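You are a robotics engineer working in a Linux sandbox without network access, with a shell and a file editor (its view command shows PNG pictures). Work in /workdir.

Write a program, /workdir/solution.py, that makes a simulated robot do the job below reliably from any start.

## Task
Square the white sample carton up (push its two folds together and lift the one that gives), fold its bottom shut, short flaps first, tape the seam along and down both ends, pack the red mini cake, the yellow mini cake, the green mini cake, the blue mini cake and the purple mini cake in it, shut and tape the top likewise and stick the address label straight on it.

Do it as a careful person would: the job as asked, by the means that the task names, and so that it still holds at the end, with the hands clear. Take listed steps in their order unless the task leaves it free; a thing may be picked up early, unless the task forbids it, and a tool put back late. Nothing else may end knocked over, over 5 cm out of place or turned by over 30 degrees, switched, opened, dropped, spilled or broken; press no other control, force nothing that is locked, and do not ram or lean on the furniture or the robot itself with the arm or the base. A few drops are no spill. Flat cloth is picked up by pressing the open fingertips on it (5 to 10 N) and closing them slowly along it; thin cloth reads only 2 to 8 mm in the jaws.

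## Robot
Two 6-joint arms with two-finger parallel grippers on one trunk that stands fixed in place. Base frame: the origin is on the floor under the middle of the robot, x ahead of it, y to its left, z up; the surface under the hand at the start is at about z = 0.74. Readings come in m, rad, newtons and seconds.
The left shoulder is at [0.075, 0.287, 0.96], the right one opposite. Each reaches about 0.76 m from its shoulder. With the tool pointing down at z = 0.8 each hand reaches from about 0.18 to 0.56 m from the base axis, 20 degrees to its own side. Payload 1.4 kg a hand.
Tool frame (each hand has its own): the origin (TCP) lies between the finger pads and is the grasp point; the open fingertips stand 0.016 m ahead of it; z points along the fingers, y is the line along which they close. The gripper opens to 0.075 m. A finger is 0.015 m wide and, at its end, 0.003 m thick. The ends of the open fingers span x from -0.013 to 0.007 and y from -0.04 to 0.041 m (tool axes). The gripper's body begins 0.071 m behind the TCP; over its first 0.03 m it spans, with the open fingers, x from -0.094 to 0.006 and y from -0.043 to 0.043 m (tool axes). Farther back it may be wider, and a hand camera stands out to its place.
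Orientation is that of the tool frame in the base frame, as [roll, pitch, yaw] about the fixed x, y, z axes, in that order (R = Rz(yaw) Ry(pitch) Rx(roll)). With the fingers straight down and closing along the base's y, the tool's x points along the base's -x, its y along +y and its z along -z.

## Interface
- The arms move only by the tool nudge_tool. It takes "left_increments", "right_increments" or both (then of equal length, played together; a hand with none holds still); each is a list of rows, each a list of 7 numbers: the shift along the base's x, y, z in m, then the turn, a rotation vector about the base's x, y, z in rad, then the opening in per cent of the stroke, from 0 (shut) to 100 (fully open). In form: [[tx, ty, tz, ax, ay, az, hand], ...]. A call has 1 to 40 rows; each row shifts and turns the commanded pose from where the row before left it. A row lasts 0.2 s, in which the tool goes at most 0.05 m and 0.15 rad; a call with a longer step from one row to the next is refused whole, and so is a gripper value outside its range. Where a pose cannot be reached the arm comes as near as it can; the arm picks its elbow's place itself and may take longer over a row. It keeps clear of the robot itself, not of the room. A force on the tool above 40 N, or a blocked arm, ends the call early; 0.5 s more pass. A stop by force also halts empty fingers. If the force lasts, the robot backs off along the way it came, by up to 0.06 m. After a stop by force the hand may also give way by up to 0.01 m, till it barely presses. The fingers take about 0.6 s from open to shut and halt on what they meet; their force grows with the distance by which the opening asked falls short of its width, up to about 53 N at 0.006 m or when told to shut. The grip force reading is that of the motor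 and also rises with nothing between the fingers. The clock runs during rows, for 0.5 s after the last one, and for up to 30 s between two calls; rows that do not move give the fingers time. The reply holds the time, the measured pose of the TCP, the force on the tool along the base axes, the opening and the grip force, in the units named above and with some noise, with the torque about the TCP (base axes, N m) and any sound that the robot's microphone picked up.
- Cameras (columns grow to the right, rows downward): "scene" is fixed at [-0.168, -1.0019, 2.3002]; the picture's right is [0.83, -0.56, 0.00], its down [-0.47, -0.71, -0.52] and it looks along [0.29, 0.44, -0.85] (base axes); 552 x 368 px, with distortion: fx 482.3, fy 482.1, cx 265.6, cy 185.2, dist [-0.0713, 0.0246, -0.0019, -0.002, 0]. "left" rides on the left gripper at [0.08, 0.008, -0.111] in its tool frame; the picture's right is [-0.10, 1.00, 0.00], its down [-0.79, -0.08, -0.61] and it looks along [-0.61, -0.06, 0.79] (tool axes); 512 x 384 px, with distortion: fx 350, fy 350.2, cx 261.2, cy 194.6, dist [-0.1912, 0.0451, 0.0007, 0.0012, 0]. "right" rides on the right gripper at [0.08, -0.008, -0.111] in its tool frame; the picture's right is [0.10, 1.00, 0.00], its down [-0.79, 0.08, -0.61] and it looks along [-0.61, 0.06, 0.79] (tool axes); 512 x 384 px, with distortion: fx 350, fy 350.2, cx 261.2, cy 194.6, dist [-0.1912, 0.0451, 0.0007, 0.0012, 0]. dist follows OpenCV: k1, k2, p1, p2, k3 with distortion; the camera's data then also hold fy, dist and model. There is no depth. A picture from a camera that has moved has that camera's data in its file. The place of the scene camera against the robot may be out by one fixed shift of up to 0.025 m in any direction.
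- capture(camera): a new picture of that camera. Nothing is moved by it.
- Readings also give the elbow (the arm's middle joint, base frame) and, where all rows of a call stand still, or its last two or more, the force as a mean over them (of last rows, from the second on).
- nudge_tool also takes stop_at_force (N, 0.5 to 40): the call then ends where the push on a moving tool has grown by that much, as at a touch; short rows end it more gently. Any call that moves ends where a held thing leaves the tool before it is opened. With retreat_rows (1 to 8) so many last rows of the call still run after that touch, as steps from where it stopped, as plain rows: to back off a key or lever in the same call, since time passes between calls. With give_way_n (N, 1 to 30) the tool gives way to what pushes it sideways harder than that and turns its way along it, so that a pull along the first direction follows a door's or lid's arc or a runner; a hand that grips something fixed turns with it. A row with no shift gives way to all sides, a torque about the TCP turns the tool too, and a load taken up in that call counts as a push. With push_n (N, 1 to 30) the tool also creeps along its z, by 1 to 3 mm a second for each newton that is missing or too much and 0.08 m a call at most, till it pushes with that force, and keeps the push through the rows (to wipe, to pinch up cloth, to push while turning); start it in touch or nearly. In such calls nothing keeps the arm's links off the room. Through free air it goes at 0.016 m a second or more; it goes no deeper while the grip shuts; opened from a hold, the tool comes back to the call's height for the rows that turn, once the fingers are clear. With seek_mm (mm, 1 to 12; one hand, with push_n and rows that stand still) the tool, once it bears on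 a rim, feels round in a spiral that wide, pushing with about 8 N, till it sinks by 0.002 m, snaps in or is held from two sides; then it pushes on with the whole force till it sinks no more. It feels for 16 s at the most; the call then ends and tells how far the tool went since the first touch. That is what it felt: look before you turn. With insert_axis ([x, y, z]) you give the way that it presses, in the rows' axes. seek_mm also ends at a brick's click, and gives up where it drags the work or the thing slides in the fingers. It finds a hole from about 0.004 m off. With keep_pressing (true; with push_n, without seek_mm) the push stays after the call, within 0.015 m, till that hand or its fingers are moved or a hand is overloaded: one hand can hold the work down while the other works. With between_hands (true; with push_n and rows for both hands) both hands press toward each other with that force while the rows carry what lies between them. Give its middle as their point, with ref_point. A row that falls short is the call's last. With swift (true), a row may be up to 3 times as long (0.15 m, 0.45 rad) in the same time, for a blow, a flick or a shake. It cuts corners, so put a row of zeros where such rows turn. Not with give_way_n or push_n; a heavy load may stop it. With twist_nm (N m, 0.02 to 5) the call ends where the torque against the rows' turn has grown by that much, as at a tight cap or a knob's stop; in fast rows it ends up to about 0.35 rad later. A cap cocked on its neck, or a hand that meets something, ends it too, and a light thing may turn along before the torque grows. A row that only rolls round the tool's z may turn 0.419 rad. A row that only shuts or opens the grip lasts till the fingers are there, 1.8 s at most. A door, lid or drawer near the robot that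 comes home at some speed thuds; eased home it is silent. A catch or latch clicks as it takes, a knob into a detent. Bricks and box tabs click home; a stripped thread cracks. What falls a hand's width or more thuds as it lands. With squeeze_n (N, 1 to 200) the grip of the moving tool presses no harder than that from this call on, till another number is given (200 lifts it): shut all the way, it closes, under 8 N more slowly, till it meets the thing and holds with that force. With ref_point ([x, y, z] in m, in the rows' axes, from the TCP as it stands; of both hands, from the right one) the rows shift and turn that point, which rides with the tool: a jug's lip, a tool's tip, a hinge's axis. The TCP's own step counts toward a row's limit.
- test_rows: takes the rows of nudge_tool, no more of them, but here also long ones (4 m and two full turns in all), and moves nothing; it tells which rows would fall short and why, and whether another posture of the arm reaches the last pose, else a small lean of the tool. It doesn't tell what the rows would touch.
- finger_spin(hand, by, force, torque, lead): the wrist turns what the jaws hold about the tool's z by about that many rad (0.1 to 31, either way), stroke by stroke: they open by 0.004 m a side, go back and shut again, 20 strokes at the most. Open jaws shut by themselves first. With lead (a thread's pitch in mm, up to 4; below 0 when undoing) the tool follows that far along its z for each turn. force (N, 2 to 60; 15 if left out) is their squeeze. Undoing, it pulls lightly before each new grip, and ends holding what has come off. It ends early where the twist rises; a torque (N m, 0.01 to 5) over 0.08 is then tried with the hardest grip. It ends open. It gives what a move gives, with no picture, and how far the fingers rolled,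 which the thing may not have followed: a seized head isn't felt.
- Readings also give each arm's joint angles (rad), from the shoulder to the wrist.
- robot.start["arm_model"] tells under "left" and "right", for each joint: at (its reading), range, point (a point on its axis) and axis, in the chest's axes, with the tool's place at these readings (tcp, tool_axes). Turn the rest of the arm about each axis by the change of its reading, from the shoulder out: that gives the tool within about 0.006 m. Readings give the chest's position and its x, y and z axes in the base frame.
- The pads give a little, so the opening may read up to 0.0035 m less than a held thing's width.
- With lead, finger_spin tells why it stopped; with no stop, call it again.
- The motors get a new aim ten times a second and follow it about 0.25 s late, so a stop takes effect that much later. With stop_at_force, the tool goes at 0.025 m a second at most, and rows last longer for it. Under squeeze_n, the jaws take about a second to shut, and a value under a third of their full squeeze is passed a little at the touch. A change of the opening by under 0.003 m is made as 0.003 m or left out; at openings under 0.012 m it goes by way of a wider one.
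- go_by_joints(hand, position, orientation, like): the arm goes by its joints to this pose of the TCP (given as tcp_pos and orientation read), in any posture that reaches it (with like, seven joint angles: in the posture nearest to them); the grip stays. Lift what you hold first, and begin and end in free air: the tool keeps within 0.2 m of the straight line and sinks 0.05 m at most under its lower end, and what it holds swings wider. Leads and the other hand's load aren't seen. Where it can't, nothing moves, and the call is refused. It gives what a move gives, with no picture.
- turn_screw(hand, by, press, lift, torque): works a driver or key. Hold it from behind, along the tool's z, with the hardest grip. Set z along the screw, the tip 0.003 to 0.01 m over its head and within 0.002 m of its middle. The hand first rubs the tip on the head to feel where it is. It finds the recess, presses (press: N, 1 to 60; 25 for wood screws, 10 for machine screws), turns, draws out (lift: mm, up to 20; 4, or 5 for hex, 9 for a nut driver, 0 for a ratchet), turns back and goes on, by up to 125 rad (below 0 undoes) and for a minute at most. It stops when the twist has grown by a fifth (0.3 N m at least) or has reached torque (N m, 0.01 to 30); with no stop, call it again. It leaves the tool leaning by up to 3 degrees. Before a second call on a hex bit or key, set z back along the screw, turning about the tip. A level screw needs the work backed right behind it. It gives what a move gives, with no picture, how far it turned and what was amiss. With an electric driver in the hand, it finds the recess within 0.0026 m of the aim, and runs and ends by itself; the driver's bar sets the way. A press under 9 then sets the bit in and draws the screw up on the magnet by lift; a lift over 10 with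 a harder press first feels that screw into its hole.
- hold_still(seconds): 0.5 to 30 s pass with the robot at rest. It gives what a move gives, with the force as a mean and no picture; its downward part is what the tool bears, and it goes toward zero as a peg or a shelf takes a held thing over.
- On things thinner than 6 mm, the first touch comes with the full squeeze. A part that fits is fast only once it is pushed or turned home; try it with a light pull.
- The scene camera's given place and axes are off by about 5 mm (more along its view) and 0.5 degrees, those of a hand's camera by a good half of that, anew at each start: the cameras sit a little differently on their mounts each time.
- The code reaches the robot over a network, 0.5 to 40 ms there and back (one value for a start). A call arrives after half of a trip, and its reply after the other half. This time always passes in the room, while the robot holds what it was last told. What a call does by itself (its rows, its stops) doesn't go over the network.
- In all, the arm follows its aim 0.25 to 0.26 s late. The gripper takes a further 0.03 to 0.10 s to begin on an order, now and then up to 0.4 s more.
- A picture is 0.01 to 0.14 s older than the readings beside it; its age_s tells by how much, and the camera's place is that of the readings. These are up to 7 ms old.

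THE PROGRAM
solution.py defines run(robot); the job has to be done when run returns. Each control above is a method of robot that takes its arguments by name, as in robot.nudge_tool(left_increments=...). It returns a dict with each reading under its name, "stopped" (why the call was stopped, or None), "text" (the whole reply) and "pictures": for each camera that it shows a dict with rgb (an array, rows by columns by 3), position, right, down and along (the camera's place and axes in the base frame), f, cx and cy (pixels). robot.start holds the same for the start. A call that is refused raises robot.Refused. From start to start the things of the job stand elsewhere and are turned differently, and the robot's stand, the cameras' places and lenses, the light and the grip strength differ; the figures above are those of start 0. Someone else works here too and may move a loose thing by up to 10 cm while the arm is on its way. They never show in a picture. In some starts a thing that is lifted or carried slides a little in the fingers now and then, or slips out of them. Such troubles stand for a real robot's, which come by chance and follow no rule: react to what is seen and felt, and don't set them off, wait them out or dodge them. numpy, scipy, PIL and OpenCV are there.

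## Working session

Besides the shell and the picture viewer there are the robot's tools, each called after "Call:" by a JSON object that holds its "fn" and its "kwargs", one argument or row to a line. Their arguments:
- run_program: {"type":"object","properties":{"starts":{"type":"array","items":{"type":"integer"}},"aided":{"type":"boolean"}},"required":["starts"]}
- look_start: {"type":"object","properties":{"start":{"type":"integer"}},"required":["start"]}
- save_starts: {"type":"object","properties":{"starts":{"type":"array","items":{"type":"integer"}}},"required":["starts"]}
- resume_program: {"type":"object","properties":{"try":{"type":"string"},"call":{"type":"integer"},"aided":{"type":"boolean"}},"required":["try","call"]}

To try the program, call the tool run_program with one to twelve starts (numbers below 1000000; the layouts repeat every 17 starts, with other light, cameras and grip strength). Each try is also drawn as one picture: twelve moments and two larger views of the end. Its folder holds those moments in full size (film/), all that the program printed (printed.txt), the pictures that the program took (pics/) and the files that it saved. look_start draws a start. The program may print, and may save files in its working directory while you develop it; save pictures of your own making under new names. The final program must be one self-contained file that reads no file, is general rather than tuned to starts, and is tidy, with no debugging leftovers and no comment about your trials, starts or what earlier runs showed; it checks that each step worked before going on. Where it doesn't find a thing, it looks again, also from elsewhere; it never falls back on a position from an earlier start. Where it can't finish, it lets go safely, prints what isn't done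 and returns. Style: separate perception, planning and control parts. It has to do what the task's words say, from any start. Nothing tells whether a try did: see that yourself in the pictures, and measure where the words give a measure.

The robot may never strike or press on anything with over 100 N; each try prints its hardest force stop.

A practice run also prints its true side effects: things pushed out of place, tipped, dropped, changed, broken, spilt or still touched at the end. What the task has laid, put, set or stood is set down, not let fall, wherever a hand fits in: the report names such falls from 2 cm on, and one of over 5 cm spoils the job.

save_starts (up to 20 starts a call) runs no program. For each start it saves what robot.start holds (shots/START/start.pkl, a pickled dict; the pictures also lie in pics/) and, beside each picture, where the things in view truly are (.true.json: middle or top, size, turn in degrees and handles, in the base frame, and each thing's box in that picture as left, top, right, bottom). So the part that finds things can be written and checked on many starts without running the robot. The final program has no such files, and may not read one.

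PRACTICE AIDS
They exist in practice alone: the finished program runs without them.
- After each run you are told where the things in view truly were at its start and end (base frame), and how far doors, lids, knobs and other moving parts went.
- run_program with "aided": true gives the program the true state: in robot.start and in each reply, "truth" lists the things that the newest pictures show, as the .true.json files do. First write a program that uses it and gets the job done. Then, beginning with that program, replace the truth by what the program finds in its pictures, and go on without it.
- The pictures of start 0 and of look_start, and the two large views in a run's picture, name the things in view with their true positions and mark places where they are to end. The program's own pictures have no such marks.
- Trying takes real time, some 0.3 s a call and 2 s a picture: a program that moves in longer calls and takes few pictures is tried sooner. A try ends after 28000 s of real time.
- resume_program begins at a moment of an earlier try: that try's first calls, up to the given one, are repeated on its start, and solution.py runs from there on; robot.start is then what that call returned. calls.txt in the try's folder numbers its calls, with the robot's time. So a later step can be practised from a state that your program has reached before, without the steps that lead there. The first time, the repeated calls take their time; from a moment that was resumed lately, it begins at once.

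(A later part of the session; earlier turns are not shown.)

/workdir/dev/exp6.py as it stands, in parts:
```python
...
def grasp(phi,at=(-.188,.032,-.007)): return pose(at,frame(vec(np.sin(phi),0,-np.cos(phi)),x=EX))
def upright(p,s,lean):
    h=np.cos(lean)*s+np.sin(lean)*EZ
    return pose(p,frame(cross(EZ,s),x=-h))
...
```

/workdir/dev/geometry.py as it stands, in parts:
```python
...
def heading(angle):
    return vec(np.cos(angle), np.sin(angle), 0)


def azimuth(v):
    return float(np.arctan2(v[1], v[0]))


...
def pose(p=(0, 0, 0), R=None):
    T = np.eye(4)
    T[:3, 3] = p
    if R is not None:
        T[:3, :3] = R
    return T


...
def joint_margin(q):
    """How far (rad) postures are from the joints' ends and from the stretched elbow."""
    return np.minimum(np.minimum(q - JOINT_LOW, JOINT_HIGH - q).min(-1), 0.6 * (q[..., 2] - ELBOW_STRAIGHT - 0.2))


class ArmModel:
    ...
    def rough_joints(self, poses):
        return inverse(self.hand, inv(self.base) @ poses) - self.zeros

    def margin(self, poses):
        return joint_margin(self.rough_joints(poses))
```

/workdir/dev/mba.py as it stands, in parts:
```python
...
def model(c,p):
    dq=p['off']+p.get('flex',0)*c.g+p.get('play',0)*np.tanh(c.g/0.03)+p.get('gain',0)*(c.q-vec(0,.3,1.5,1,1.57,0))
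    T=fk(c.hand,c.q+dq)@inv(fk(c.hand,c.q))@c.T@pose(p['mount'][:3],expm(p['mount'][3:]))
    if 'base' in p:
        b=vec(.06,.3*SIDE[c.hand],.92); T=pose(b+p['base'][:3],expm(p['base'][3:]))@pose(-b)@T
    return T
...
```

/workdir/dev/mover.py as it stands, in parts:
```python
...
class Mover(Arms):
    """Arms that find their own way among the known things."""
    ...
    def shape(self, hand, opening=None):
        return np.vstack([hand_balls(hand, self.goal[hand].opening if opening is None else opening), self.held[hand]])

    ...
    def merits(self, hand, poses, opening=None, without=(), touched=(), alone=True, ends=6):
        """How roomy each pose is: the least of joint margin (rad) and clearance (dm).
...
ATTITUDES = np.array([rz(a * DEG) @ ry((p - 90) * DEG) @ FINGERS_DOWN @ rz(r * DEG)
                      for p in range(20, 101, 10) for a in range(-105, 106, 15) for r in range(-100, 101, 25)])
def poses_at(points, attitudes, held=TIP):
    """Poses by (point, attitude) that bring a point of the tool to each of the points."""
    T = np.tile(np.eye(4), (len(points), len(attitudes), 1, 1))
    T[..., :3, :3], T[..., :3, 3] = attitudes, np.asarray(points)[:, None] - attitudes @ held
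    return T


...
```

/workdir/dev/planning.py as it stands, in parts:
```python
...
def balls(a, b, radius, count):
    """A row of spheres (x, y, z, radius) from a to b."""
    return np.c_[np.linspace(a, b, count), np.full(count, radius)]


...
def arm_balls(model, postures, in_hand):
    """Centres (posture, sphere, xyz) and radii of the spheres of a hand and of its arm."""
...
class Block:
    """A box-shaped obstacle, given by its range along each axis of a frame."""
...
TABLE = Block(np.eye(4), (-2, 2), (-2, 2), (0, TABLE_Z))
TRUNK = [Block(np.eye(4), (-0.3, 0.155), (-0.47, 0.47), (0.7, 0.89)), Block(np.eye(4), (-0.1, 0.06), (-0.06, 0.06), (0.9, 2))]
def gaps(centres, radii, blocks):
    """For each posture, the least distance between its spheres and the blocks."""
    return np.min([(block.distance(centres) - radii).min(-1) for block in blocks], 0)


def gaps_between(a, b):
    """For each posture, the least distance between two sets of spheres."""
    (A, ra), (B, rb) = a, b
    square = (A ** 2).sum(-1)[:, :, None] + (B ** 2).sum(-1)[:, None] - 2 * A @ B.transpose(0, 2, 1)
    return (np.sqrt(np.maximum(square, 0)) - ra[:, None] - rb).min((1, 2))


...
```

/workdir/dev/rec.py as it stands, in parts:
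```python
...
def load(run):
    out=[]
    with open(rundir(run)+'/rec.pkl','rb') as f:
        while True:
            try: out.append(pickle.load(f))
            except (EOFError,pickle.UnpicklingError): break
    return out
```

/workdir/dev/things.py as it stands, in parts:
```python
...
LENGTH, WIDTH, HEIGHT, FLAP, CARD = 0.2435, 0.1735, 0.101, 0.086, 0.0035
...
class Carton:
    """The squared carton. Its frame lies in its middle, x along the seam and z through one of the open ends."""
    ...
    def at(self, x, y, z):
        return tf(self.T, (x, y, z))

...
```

View /workdir/tmp/m.png

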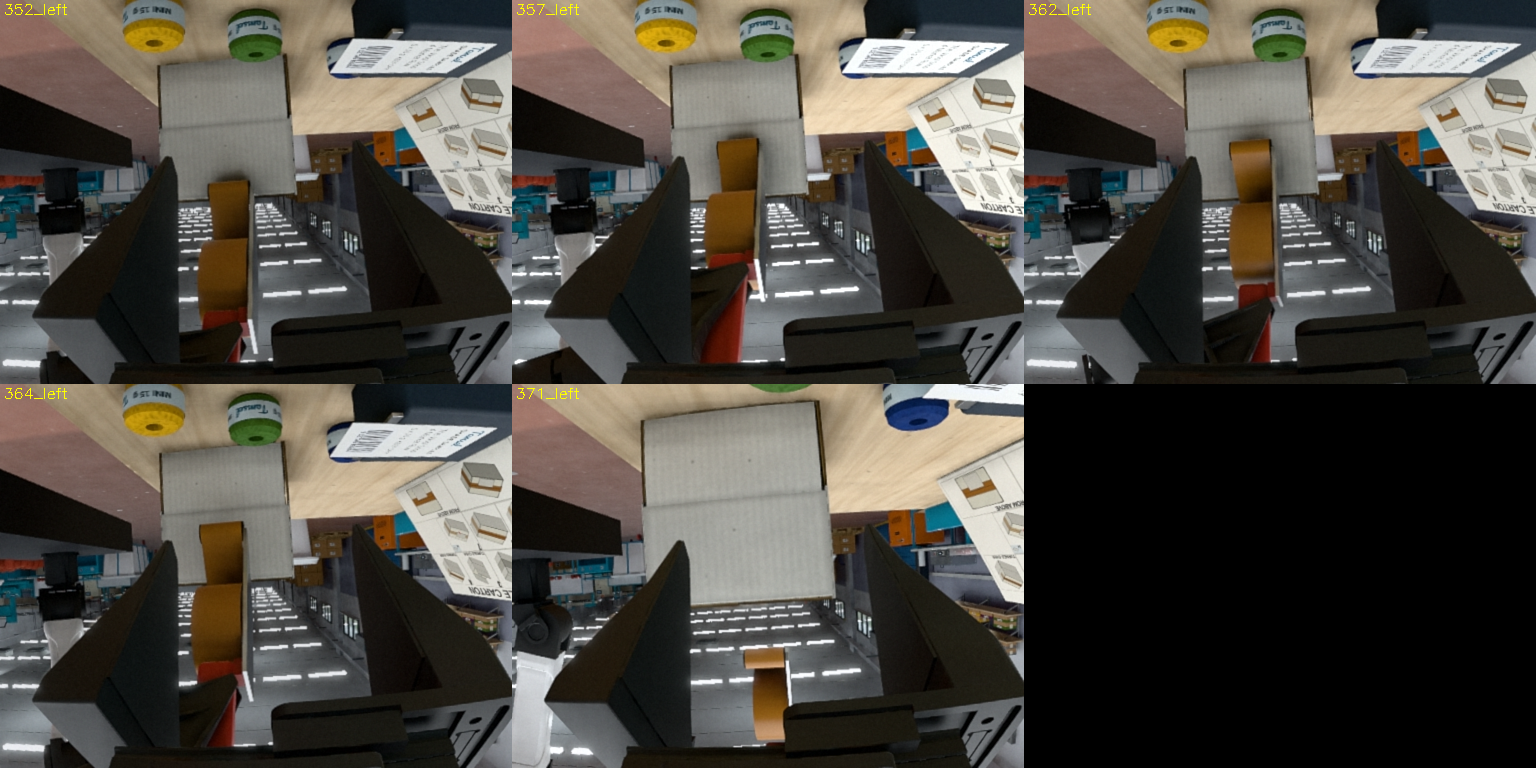

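```bash
cd /workdir
cd dev; cat >> things.py <<'EOF'


ROLLER = 0.012
GUN_BALLS = np.vstack([balls((0, 0, -0.015), (0, 0, 0.015), 0.015, 2), balls((-0.03, 0.012, 0), (-0.055, 0.015, 0), 0.027, 2),
                       [np.r_[vec(-0.1045, 0.059, 0) + 0.031 * heading(a), 0.03] for a in np.arange(8) * PI / 4],
                       balls((-0.15, 0.005, -0.02), (-0.15, 0.09, -0.02), 0.018, 3), balls((-0.17, 0.032, 0), (-0.283, 0.032, 0), 0.017, 5)])
EOF
cat > stub.py <<'EOF'
from lab2 import *
class R0: start=pickle.load(open('/workdir/shots/3/start.pkl','rb'))
arms=Mover(R0)
def att(T):
    z=T[:3,2]; a=azimuth(z); p=np.arcsin(-z[2]); R=(rz(a)@ry(p-PI/2)@FINGERS_DOWN).T@T[:3,:3]
    return tuple(round(x/DEG) for x in (a,p,azimuth(R[:,0])))
def carried(T,b): return np.c_[tf(T,b[:,:3]),b[:,3]]
EOF
cat > hold1.py <<'EOF'
from stub import *
from exp6 import grasp,upright
X,Z=LENGTH/2+CARD/2,HEIGHT/2+CARD/2; W=X+ROLLER; T=Z+ROLLER
for phi in (25,):
  H=grasp(phi*DEG); arms.held['right']=carried(inv(H),GUN_BALLS)
  for zc in (.8765,.7925):
    for x,y in ((.36,-.2),(.40,-.24),(.44,-.2),(.46,-.26)):
      out=[]
      for yaw in (-100,-85,-70,-55):
        c=Carton(pose((x,y,zc),rz(yaw*DEG))); s=-c.T[:3,0]
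        G=lambda x,z,e: upright(c.at(x,0,z),s,e*DEG)@H
        P=np.array([G(.03,T,80),G(-.05,T,60),G(-.11,T,40),G(-W,Z,30),G(-W,Z-.066,30),G(-W,Z-.066,52)])
        q=arms.model['right'].rough_joints(P); B=arm_balls(arms.model['right'],q,arms.shape('right',.02))
        mr=min(joint_margin(q).min(),10*gaps(*B,TRUNK+[TABLE]).min(),arms.model['right'].margin(G(W,Z-.055,125)))
        pts=[c.at(a,b,Z+.002) for a in (-.1,-.07,-.04) for b in (.07,)]
        A=ATTITUDES[ATTITUDES[:,2,2]<-.6]; L=poses_at(pts,A).reshape(-1,4,4)
        m=arms.merits('left',L,0,touched=[Block(c.T,(-X,X),(-.088,.088),(-Z,Z))],ends=2); ok=np.flatnonzero(m>.05)
        if not len(ok): out.append('%d: %.2f --'%(yaw,mr)); continue
        S=arm_balls(arms.model['left'],arms.model['left'].rough_joints(L[ok]),arms.shape('left',0))
        g=np.array([gaps_between(S,(B[0][k:k+1],B[1])) for k in range(len(P))])
        a=np.minimum(m[ok],10*g.min(0)); b=np.minimum(m[ok],10*g[3:].min(0))
        out.append('%d: R%.2f all %.2f end %.2f %s'%(yaw,mr,a.max(),b.max(),att(L[ok[b.argmax()]])))
      print(zc,x,y,' | '.join(out))
EOF
python hold1.py
```

```text
0.8765 0.36 -0.2 -100: R-0.84 all -0.40 end -0.36 (0, 50, 100) | -85: R-0.18 all -0.42 end -0.34 (-60, 50, -100) | -70: R-0.10 all -0.10 end -0.10 (-105, 40, -100) | -55: R-0.63 all 0.28 end 0.28 (-105, 60, -50)
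0.8765 0.4 -0.24 -100: R-0.54 all -0.46 end -0.44 (-30, 40, -100) | -85: R0.20 all -0.45 end -0.41 (-75, 40, -100) | -70: R0.17 all -0.02 end -0.02 (-90, 40, -50) | -55: R-0.33 all 0.26 end 0.26 (-90, 50, -25)
0.8765 0.44 -0.2 -100: R-0.87 all -0.37 end -0.31 (-15, 40, 100) | -85: R0.19 all -0.51 end -0.43 (-75, 40, -100) | -70: R0.31 all -0.21 end -0.21 (-60, 40, -100) | -55: R0.01 all 0.26 end 0.26 (-90, 50, -25)
0.8765 0.46 -0.26 -100: R-0.45 all -0.47 end -0.46 (-75, 40, 75) | -85: R0.29 all -0.49 end -0.49 (-75, 40, -100) | -70: R0.31 all -0.21 end -0.10 (-75, 40, -25) | -55: R-0.58 all 0.22 end 0.22 (-75, 40, -25)
0.7925 0.36 -0.2 -100: R-0.63 all -0.47 end -0.46 (-90, 40, -25) | -85: R0.18 all -0.28 end -0.25 (-30, 50, 0) | -70: R-0.13 all -0.11 end -0.11 (-105, 40, -100) | -55: R-0.63 all 0.28 end 0.30 (-105, 70, -50)
0.7925 0.4 -0.24 -100: R-0.40 all -0.51 end -0.50 (0, 40, 0) | -85: R0.20 all -0.34 end -0.21 (-75, 50, 25) | -70: R0.16 all 0.05 end 0.05 (-75, 40, -25) | -55: R-0.30 all 0.28 end 0.28 (-90, 60, -50)
0.7925 0.44 -0.2 -100: R-0.65 all -0.40 end -0.35 (0, 40, 75) | -85: R0.22 all -0.37 end -0.25 (-75, 40, -25) | -70: R0.24 all -0.16 end -0.12 (-75, 40, 0) | -55: R0.01 all 0.26 end 0.27 (-90, 50, 0)
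0.7925 0.46 -0.26 -100: R-0.04 all -0.55 end -0.55 (-30, 40, 100) | -85: R0.24 all -0.39 end -0.37 (-75, 40, -50) | -70: R0.24 all -0.00 end 0.01 (-90, 40, -50) | -55: R-0.45 all 0.22 end 0.23 (-90, 40, 0)
```

```bash
cd /workdir; ls -la dev; wc -l dev/*.py
```

```text
total 272
drwxr-xr-x 4 agent agent  4096 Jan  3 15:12 .
drwxr-xr-x 8 agent agent  4096 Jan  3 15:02 ..
drwxr-xr-x 2 agent agent  4096 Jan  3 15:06 __pycache__
-rw-r--r-- 1 agent agent  3909 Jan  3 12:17 ba.py
-rw-r--r-- 1 agent agent  1617 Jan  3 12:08 cam0.py
-rw-r--r-- 1 agent agent  8479 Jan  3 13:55 control.py
-rw-r--r-- 1 agent agent   632 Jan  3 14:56 crop.py
-rw-r--r-- 1 agent agent   915 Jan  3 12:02 ctl0.py
-rw-r--r-- 1 agent agent  1729 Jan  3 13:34 dry.py
-rw-r--r-- 1 agent agent  2475 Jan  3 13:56 exp10.py
-rw-r--r-- 1 agent agent   752 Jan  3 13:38 exp11.py
-rw-r--r-- 1 agent agent  1128 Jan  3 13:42 exp12.py
-rw-r--r-- 1 agent agent   999 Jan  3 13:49 exp13.py
-rw-r--r-- 1 agent agent  2267 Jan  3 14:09 exp14.py
-rw-r--r-- 1 agent agent  2087 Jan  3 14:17 exp15.py
-rw-r--r-- 1 agent agent  1486 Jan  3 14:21 exp16.py
-rw-r--r-- 1 agent agent  1694 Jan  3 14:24 exp17.py
-rw-r--r-- 1 agent agent  2633 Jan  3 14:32 exp18.py
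-rw-r--r-- 1 agent agent  1957 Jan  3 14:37 exp19.py
-rw-r--r-- 1 agent agent  2417 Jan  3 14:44 exp20.py
-rw-r--r-- 1 agent agent  1828 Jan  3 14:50 exp21.py
-rw-r--r-- 1 agent agent  1866 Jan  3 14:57 exp22.py
-rw-r--r-- 1 agent agent  1835 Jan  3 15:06 exp23.py
-rw-r--r-- 1 agent agent  1148 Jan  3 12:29 exp3.py
-rw-r--r-- 1 agent agent  1827 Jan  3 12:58 exp4.py
-rw-r--r-- 1 agent agent  1322 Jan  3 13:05 exp5.py
-rw-r--r-- 1 agent agent  1656 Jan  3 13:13 exp6.py
-rw-r--r-- 1 agent agent  1580 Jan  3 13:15 exp7.py
-rw-r--r-- 1 agent agent  1243 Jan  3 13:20 exp8.py
-rw-r--r-- 1 agent agent  1962 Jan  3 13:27 exp9.py
-rw-r--r-- 1 agent agent  2471 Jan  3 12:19 fitk.py
-rw-r--r-- 1 agent agent  7112 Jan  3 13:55 geometry.py
-rw-r--r-- 1 agent agent   581 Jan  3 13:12 gunlook.py
-rw-r--r-- 1 agent agent  1494 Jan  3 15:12 hold1.py
-rw-r--r-- 1 agent agent  2945 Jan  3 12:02 kin.py
-rw-r--r-- 1 agent agent  3023 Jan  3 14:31 lab.py
-rw-r--r-- 1 agent agent  3043 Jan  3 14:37 lab2.py
-rw-r--r-- 1 agent agent  1544 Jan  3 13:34 layouts.py
-rw-r--r-- 1 agent agent  5320 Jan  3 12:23 mba.py
-rw-r--r-- 1 agent agent   847 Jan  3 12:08 mont.py
-rw-r--r-- 1 agent agent  1015 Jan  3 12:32 mosaic.py
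-rw-r--r-- 1 agent agent  6829 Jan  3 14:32 mover.py
drwxr-xr-x 2 agent agent  4096 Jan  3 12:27 old
-rw-r--r-- 1 agent agent  1139 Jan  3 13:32 ovl.py
-rw-r--r-- 1 agent agent  3624 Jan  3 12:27 pick_survey.py
-rw-r--r-- 1 agent agent  6033 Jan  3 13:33 planning.py
-rw-r--r-- 1 agent agent   862 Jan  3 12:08 rec.py
-rw-r--r-- 1 agent agent  2574 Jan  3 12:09 sfm.py
-rwxr-xr-x 1 agent agent   209 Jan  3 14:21 sl.sh
-rw-r--r-- 1 agent agent  1129 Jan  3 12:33 stiff.py
-rw-r--r-- 1 agent agent   728 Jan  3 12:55 stiff2.py
-rw-r--r-- 1 agent agent   324 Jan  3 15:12 stub.py
-rw-r--r-- 1 agent agent  1002 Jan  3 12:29 survey.py
-rw-r--r-- 1 agent agent  2039 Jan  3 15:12 things.py
-rw-r--r-- 1 agent agent  1528 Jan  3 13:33 tumb0.py
-rw-r--r-- 1 agent agent  1178 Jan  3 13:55 tumb1.py
-rw-r--r-- 1 agent agent  1683 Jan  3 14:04 tumb2.py
-rw-r--r-- 1 agent agent  1088 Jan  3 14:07 tumb3.py
-rw-r--r-- 1 agent agent  1543 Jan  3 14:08 tumb4.py
-rw-r--r-- 1 agent agent 11220 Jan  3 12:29 views.py
    62 dev/ba.py
    29 dev/cam0.py
   166 dev/control.py
     9 dev/crop.py
    17 dev/ctl0.py
    34 dev/dry.py
    37 dev/exp10.py
    13 dev/exp11.py
    18 dev/exp12.py
    13 dev/exp13.py
    32 dev/exp14.py
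    36 dev/exp15.py
    25 dev/exp16.py
    30 dev/exp17.py
    44 dev/exp18.py
    32 dev/exp19.py
    39 dev/exp20.py
    31 dev/exp21.py
    28 dev/exp22.py
    31 dev/exp23.py
    21 dev/exp3.py
    29 dev/exp4.py
    28 dev/exp5.py
    26 dev/exp6.py
    27 dev/exp7.py
    20 dev/exp8.py
    34 dev/exp9.py
    51 dev/fitk.py
   219 dev/geometry.py
    12 dev/gunlook.py
    23 dev/hold1.py
    70 dev/kin.py
    52 dev/lab.py
    46 dev/lab2.py
    28 dev/layouts.py
    82 dev/mba.py
    14 dev/mont.py
    20 dev/mosaic.py
   138 dev/mover.py
    18 dev/ovl.py
    59 dev/pick_survey.py
   128 dev/planning.py
    24 dev/rec.py
    47 dev/sfm.py
    22 dev/stiff.py
    15 dev/stiff2.py
     7 dev/stub.py
    17 dev/survey.py
    45 dev/things.py
    25 dev/tumb0.py
    25 dev/tumb1.py
    33 dev/tumb2.py
    19 dev/tumb3.py
    22 dev/tumb4.py
   212 dev/views.py
  2384 total
```

```bash
cd /workdir/dev; cat geometry.py control.py
```

```text
import time

import cv2
import numpy as np
from scipy.optimize import least_squares
from scipy.sparse import coo_matrix
from scipy.sparse.csgraph import connected_components
from scipy.spatial.transform import Rotation

# =====================================================================================
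# Geometry and arm kinematics
# =====================================================================================
PI = np.pi
DEG = PI / 180
EX, EY, EZ = np.eye(3)
TABLE_Z = 0.74
SIDE = {"left": 1, "right": -1}
OTHER = {"left": "right", "right": "left"}


class Failure(Exception):
    """A step did not work."""


def vec(*values):
    return np.array(values, float)


def norm(v):
    return float(np.linalg.norm(v))


def unit(v):
    return np.asarray(v, float) / norm(v)


def wrap(angle, period=2 * PI):
    return (angle + period / 2) % period - period / 2


def heading(angle):
    return vec(np.cos(angle), np.sin(angle), 0)


def azimuth(v):
    return float(np.arctan2(v[1], v[0]))


def rx(a):
    c, s = np.cos(a), np.sin(a)
    return np.array([[1, 0, 0], [0, c, -s], [0, s, c]])


def ry(a):
    c, s = np.cos(a), np.sin(a)
    return np.array([[c, 0, s], [0, 1, 0], [-s, 0, c]])


def rz(a):
    c, s = np.cos(a), np.sin(a)
    return np.array([[c, -s, 0], [s, c, 0], [0, 0, 1]])


def expm(v):
    return cv2.Rodrigues(np.asarray(v, float))[0]


def logm(R):
    return Rotation.from_matrix(R).as_rotvec()


def cross(a, b):
    return vec(a[1] * b[2] - a[2] * b[1], a[2] * b[0] - a[0] * b[2], a[0] * b[1] - a[1] * b[0])


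def pose(p=(0, 0, 0), R=None):
    T = np.eye(4)
    T[:3, 3] = p
    if R is not None:
        T[:3, :3] = R
    return T


def inv(T):
    return pose(-T[:3, :3].T @ T[:3, 3], T[:3, :3].T)


def tf(T, points):
    return np.asarray(points, float) @ T[:3, :3].T + T[:3, 3]


def shifted(T, shift):
    return pose(T[:3, 3] + shift, T[:3, :3])


def turned(T, R, about):
    """T turned by R about a fixed point."""
    return pose(about, R) @ pose(-np.asarray(about, float)) @ T


def frame(z, x=None, y=None):
    """Axes with the given z, and with x or y as near as can be to the one given."""
    z = unit(z)
    if x is None:
        x = cross(y, z)
    x = unit(np.asarray(x, float) - z * np.dot(x, z))
    return np.column_stack([x, cross(z, x), z])


def placed(R, point, at):
    """The pose with axes R that brings its own `point` to `at`."""
    return pose(np.asarray(at, float) - R @ np.asarray(point, float), R)


def difference(A, B):
    """Shift and rotation vector that lead from pose A to pose B."""
    return np.r_[B[:3, 3] - A[:3, 3], logm(B[:3, :3] @ A[:3, :3].T)]


def moved(T, d):
    return pose(T[:3, 3] + d[:3], expm(d[3:]) @ T[:3, :3])


JOINT_LOW = vec(-2.583, -1.535, 0.035, -1.535, 0.035, -2.059)
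JOINT_HIGH = vec(3.019, 2.059, 3.054, 1.535, 3.106, 2.059)
ELBOW_STRAIGHT = np.arctan2(0.06, 0.245)
TOOL_AXES = np.array([[0, 0, 1.0], [0, 1, 0], [-1, 0, 0]])
WRIST_TO_TCP = vec(0.044, 0, 0.1663)
FINGERS_DOWN = np.diag([-1.0, 1, -1])


def arm_base(hand):
    return vec(0.06, 0.3 * SIDE[hand], 0.96)


def chain(hand, q):
    """Tool pose, joint places and joint axes of the nominal arm."""
    s = -SIDE[hand]
    R = rz(s * q[0])
    base = arm_base(hand)
    shoulder, pitch_axis = base + R[:, 0] * 0.02, R[:, 1]
    R = R @ ry(q[1])
    elbow = shoulder + R[:, 2] * 0.264
    R = R @ ry(q[2] - PI / 2)
    knuckle = elbow + R @ vec(0.245, 0, 0.06)
    R = R @ ry(q[3])
    wrist, yaw_axis = knuckle + R[:, 0] * 0.074, -s * R[:, 2]
    R = R @ rz(-s * (q[4] - PI / 2)) @ rx(s * q[5]) @ TOOL_AXES
    return (pose(wrist + R @ WRIST_TO_TCP, R), np.array([base, shoulder, elbow, knuckle, wrist, wrist]),
            np.array([s * EZ, pitch_axis, pitch_axis, pitch_axis, yaw_axis, s * R[:, 2]]))


def forward(hand, q):
    return chain(hand, q)[0]


def inverse(hand, T):
    """Joint angles (elbow up) for one tool pose or an array of them; beyond reach the elbow's angle turns negative."""
    s, R = -SIDE[hand], T[..., :3, :3]
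    w = T[..., :3, 3] - R @ WRIST_TO_TCP - arm_base(hand)
    swing = np.arctan2(w[..., 1], w[..., 0])
    c, n = np.cos(swing)[..., None], np.sin(swing)[..., None]
    ahead, across, up = c * R[..., 0, :] + n * R[..., 1, :], c * R[..., 1, :] - n * R[..., 0, :], R[..., 2, :]
    yaw = np.arcsin(np.clip(across[..., 2], -1, 1))
    pitch = wrap(np.arctan2(-up[..., 2], ahead[..., 2]) - PI / 2) + PI / 2
    roll = np.arctan2(across[..., 0], across[..., 1])
    r, h = np.hypot(w[..., 0], w[..., 1]) - 0.02 - 0.074 * np.cos(pitch), w[..., 2] + 0.074 * np.sin(pitch)
    upper, fore = 0.264, np.hypot(0.245, 0.06)
    cosine = (r * r + h * h - upper ** 2 - fore ** 2) / (2 * upper * fore)
    bend = np.arccos(np.clip(cosine, -1, 1))
    shoulder = np.arctan2(r, h) - np.arctan2(fore * np.sin(bend), upper + fore * np.cos(bend))
    elbow = bend + ELBOW_STRAIGHT
    return np.stack([s * swing, shoulder, np.where(cosine > 1, 0.9 - cosine, elbow), pitch - shoulder - elbow + PI / 2,
                     PI / 2 - s * yaw, s * roll], -1)


def joint_margin(q):
    """How far (rad) postures are from the joints' ends and from the stretched elbow."""
    return np.minimum(np.minimum(q - JOINT_LOW, JOINT_HIGH - q).min(-1), 0.6 * (q[..., 2] - ELBOW_STRAIGHT - 0.2))


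class ArmModel:
    """How the true arm differs from its readings: joint zeros, base, camera mount and sag."""
    SPREAD = np.r_[vec(0.4, 0.7, 0.7, 2.5, 2, 2) * DEG, [0.012] * 3, vec(1, 1.5, 0.7) * DEG, [0.003] * 3, [0.3 * DEG] * 3]
    FLEX = vec(0, 0.05, 0.02, 0.5, 0.8, 0.5) * DEG
    PLAY = vec(0, 0, 0, 0.13, 0.07, 0) * DEG

    def __init__(self, hand, errors=None):
        self.hand = hand
        self.errors = np.zeros(18) if errors is None else errors
        self.zeros = self.errors[:6]
        self.base = shifted(turned(np.eye(4), expm(self.errors[9:12]), arm_base(hand)), self.errors[6:9])
        self.mount = pose(self.errors[12:15], expm(self.errors[15:]))
        self.load = (0.0, vec(0, 0, 0))

    def sag(self, q):
        T, places, axes = chain(self.hand, q)
        centres = np.array([(places[1] + places[2]) / 2, (places[2] + places[3]) / 2, (places[3] + places[4]) / 2,
                            tf(T, (-0.044, 0, -0.17)), tf(T, (-0.035, 0, -0.11)), tf(T, self.load[1])])
        weights = 9.81 * vec(1.3, 0.9, 0.4, 0.35, 0.65, self.load[0])
        torque = np.zeros(6)
        for j in range(1, 6):
            lever = weights[j - 1:] @ (centres[j - 1:] - places[j])
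            torque[j] = lever[0] * axes[j, 1] - lever[1] * axes[j, 0]
        return self.FLEX * torque + self.PLAY * np.tanh(torque / 0.03)

    def true_pose(self, q, sag=None):
        return self.base @ forward(self.hand, q + self.zeros + (self.sag(q) if sag is None else sag))

    def joints_for(self, T):
        """The joint readings at which the tool truly is at T."""
        q = self.rough_joints(T)
        return q - self.sag(q)

    def rough_joints(self, poses):
        return inverse(self.hand, inv(self.base) @ poses) - self.zeros

    def margin(self, poses):
        return joint_margin(self.rough_joints(poses))
from views import *


# =====================================================================================
# Control: moving the arms
# =====================================================================================
STROKE = 0.075
TIP = vec(0, 0, 0.016)
STIFFNESS = vec(80, 80, 80, 10, 10, 10)


class Step:
    """A true pose of the tool, the force that it is to exert there at one of its points, and its opening."""

    def __init__(self, T, force=(0, 0, 0), at=TIP, opening=None, torque=(0, 0, 0)):
        self.T, self.opening = T, opening
        self.wrench = np.r_[force, cross(T[:3, :3] @ at, force) + torque]

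    def toward(self, other, part):
        step = Step(moved(self.T, difference(self.T, other.T) * part), opening=self.opening + (other.opening - self.opening) * part)
        step.wrench = self.wrench + (other.wrench - self.wrench) * part
        return step


def jacobian(hand, q):
    T, places, axes = chain(hand, q)
    return np.c_[np.cross(axes, T[:3, 3] - places), axes].T


class Arms:
    """Both arms, moved in true coordinates through their calibrated models."""

    def __init__(self, robot):
        self.robot = robot
        self.reading = robot.start
        self.model = {hand: ArmModel(hand) for hand in SIDE}
        self.aim, self.goal = {}, {}
        for hand in SIDE:
            self.stay(hand, STROKE)

    def stay(self, hand, opening=None):
        """Take the place where the hand has got to as its aim."""
        self.aim[hand] = self.read_pose(hand)
        self.goal[hand] = Step(self.where(hand), opening=self.goal[hand].opening if opening is None else opening)

    def adopt(self, models):
        self.model = models
        for hand in SIDE:
            self.goal[hand].T = models[hand].true_pose(inverse(hand, self.aim[hand]))

    def joints(self, hand):
        return np.delete(np.array(self.reading[hand + "_joint angles"], float), 2)

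    def read_pose(self, hand):
        return pose(self.reading[hand + "_tcp_pos"], Rotation.from_euler("xyz", self.reading[hand + "_orientation"]).as_matrix())

    def where(self, hand):
        """The true pose of the tool."""
        return self.model[hand].true_pose(self.joints(hand))

    def aimed(self, hand):
        return self.goal[hand].T

    def width(self, hand):
        return self.reading[hand + "_grip_width"]

    def force(self, hand):
        return np.array(self.reading[hand + "_contact_force"], float)

    def pushing(self, hand, at=TIP):
        """The force that the tool exerts at one of its points, judged by how far the joints have given way."""
        q = self.joints(hand)
        J, T, (mass, centre) = jacobian(hand, q), forward(hand, q), self.model[hand].load
        torques = STIFFNESS * (inverse(hand, self.aim[hand]) - q) - J.T @ Step(T, 9.81 * mass * EZ, centre).wrench
        J = J[:3] + np.cross(J[3:].T, T[:3, :3] @ at).T
        friction = vec(0.5, 0.8, 0.8, 0.2, 0.12, 0.12)
        return np.linalg.lstsq(J.T / friction[:, None], torques / friction, rcond=None)[0]

    def look(self, camera):
        picture = self.robot.capture(camera=camera)["pictures"][camera]
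        return View(picture, camera, self.joints(camera), self.model[camera]) if camera in SIDE else View(picture)

    def command_for(self, hand, step):
        q = self.model[hand].joints_for(step.T)
        if min((q - JOINT_LOW).min(), (JOINT_HIGH - q).min()) < -0.01:
            raise Failure("a pose is beyond the reach of the %s arm" % hand)
        mass, centre = self.model[hand].load
        q = q + jacobian(hand, q).T @ (step.wrench + Step(step.T, 9.81 * mass * EZ, centre).wrench) / STIFFNESS
        return forward(hand, np.clip(q, JOINT_LOW + 0.002, JOINT_HIGH - 0.002))

    def play(self, steps, **options):
        """Send equally long lists of steps, one per hand. Returns why the motion was cut short, or None."""
        commands = {hand: [self.command_for(hand, step) for step in steps[hand]] for hand in steps}
        for first in range(0, max(map(len, steps.values())), 40):
            arguments = dict(options)
            for hand in steps:
                rows = arguments[hand + "_increments"] = []
                for T, step in zip(commands[hand][first:first + 40], steps[hand][first:]):
                    rows.append(difference(self.aim[hand], T).tolist() + [100 * min(1, max(0, step.opening / STROKE))])
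                    self.aim[hand], self.goal[hand] = T, step
            self.reading = self.robot.nudge_tool(**arguments)
            reason = self.reading["stopped"] or ("out of reach" if "out of reach" in self.reading["text"] else None)
            if reason:
                for hand in steps:
                    self.stay(hand)
                return reason
        return None

    def follow(self, paths, speed=0.12, turn=0.5, rest=0, **options):
        """Lead each hand through its poses or steps, all hands in step, at up to speed (m/s) and turn (rad/s)."""
        count = max(map(len, paths.values()))
        paths = {hand: [self.goal[hand]] + [s if isinstance(s, Step) else Step(s) for s in list(path) + [path[-1]] * (count - len(path))]
                 for hand, path in paths.items()}
        seconds = np.full(count, 1e-6)
        for hand, path in paths.items():
            for k, (a, b) in enumerate(zip(path, path[1:])):
                b.opening = a.opening if b.opening is None else b.opening
                d, sent = difference(a.T, b.T), difference(self.command_for(hand, a), self.command_for(hand, b))
                seconds[k] = max(seconds[k], norm(d[:3]) / speed, norm(d[3:]) / turn, norm(sent[:3]) / 0.21, norm(sent[3:]) / 0.64,
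                                 norm(b.wrench[:3] - a.wrench[:3]) / 15, abs(b.opening - a.opening) / 0.125)
        clock = np.r_[0, np.cumsum(seconds)]
        rows = int(np.ceil(clock[-1] / 0.2))
        places = np.interp(np.r_[np.arange(1, rows + 1) / rows, [1] * rest] * clock[-1], clock, np.arange(count + 1))
        return self.play({hand: [path[k].toward(path[k + 1], place - k) for place in places for k in [min(int(place), count - 1)]]
                          for hand, path in paths.items()}, **options)

    def go(self, hand, *path, **options):
        return self.follow({hand: path}, **options)

    def swing(self, routes, opening=None, speed=0.21, turn=0.64):
        """Move by the joints through lists of postures, both hands at once."""
        paths = {}
        for hand, postures in routes.items():
            postures = [self.model[hand].joints_for(self.aimed(hand))] + list(postures)
            knots = np.r_[0, np.cumsum([np.abs(b - a).max() + 1e-9 for a, b in zip(postures, postures[1:])])]
            along = np.array([np.interp(np.linspace(0, knots[-1], 41)[1:], knots, joint) for joint in np.transpose(postures)]).T
            start, end = self.goal[hand].opening, (opening or {}).get(hand, self.goal[hand].opening)
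            paths[hand] = [Step(self.model[hand].true_pose(q), opening=start + (end - start) * (k + 1) / 40) for k, q in enumerate(along)]
        return self.follow(paths, speed, turn)

    def jump(self, hand, q):
        """A quick move of an empty hand through free air."""
        T = forward(hand, q)
        self.reading = self.robot.go_by_joints(hand=hand, position=T[:3, 3].tolist(), like=np.insert(q, 2, 0).tolist(),
                                               orientation=Rotation.from_matrix(T[:3, :3]).as_euler("xyz").tolist())
        self.aim[hand], self.goal[hand] = T, Step(self.model[hand].true_pose(q), opening=self.goal[hand].opening)
        if self.reading["stopped"]:
            self.stay(hand)
        return self.reading["stopped"]

    def grip(self, hand, opening, rows=3, **options):
        step = self.goal[hand].toward(self.goal[hand], 0)
        step.opening = opening
        return self.play({hand: [step] * rows}, **options)

    def rest(self, seconds=0.5):
        self.reading = self.robot.hold_still(seconds=seconds)

    def settle(self, targets, tolerance=0.0015, tries=3):
        """Make up for the joints' friction till the tools truly stand at their targets."""
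        for _ in range(tries):
            errors = {hand: difference(self.where(hand), T) for hand, T in targets.items()}
            off = {hand: d for hand, d in errors.items() if norm(d[:3]) > tolerance or norm(d[3:]) > 10 * tolerance}
            if not off:
                break
            self.follow({hand: [moved(self.aimed(hand), 0.8 * d)] for hand, d in off.items()})
```

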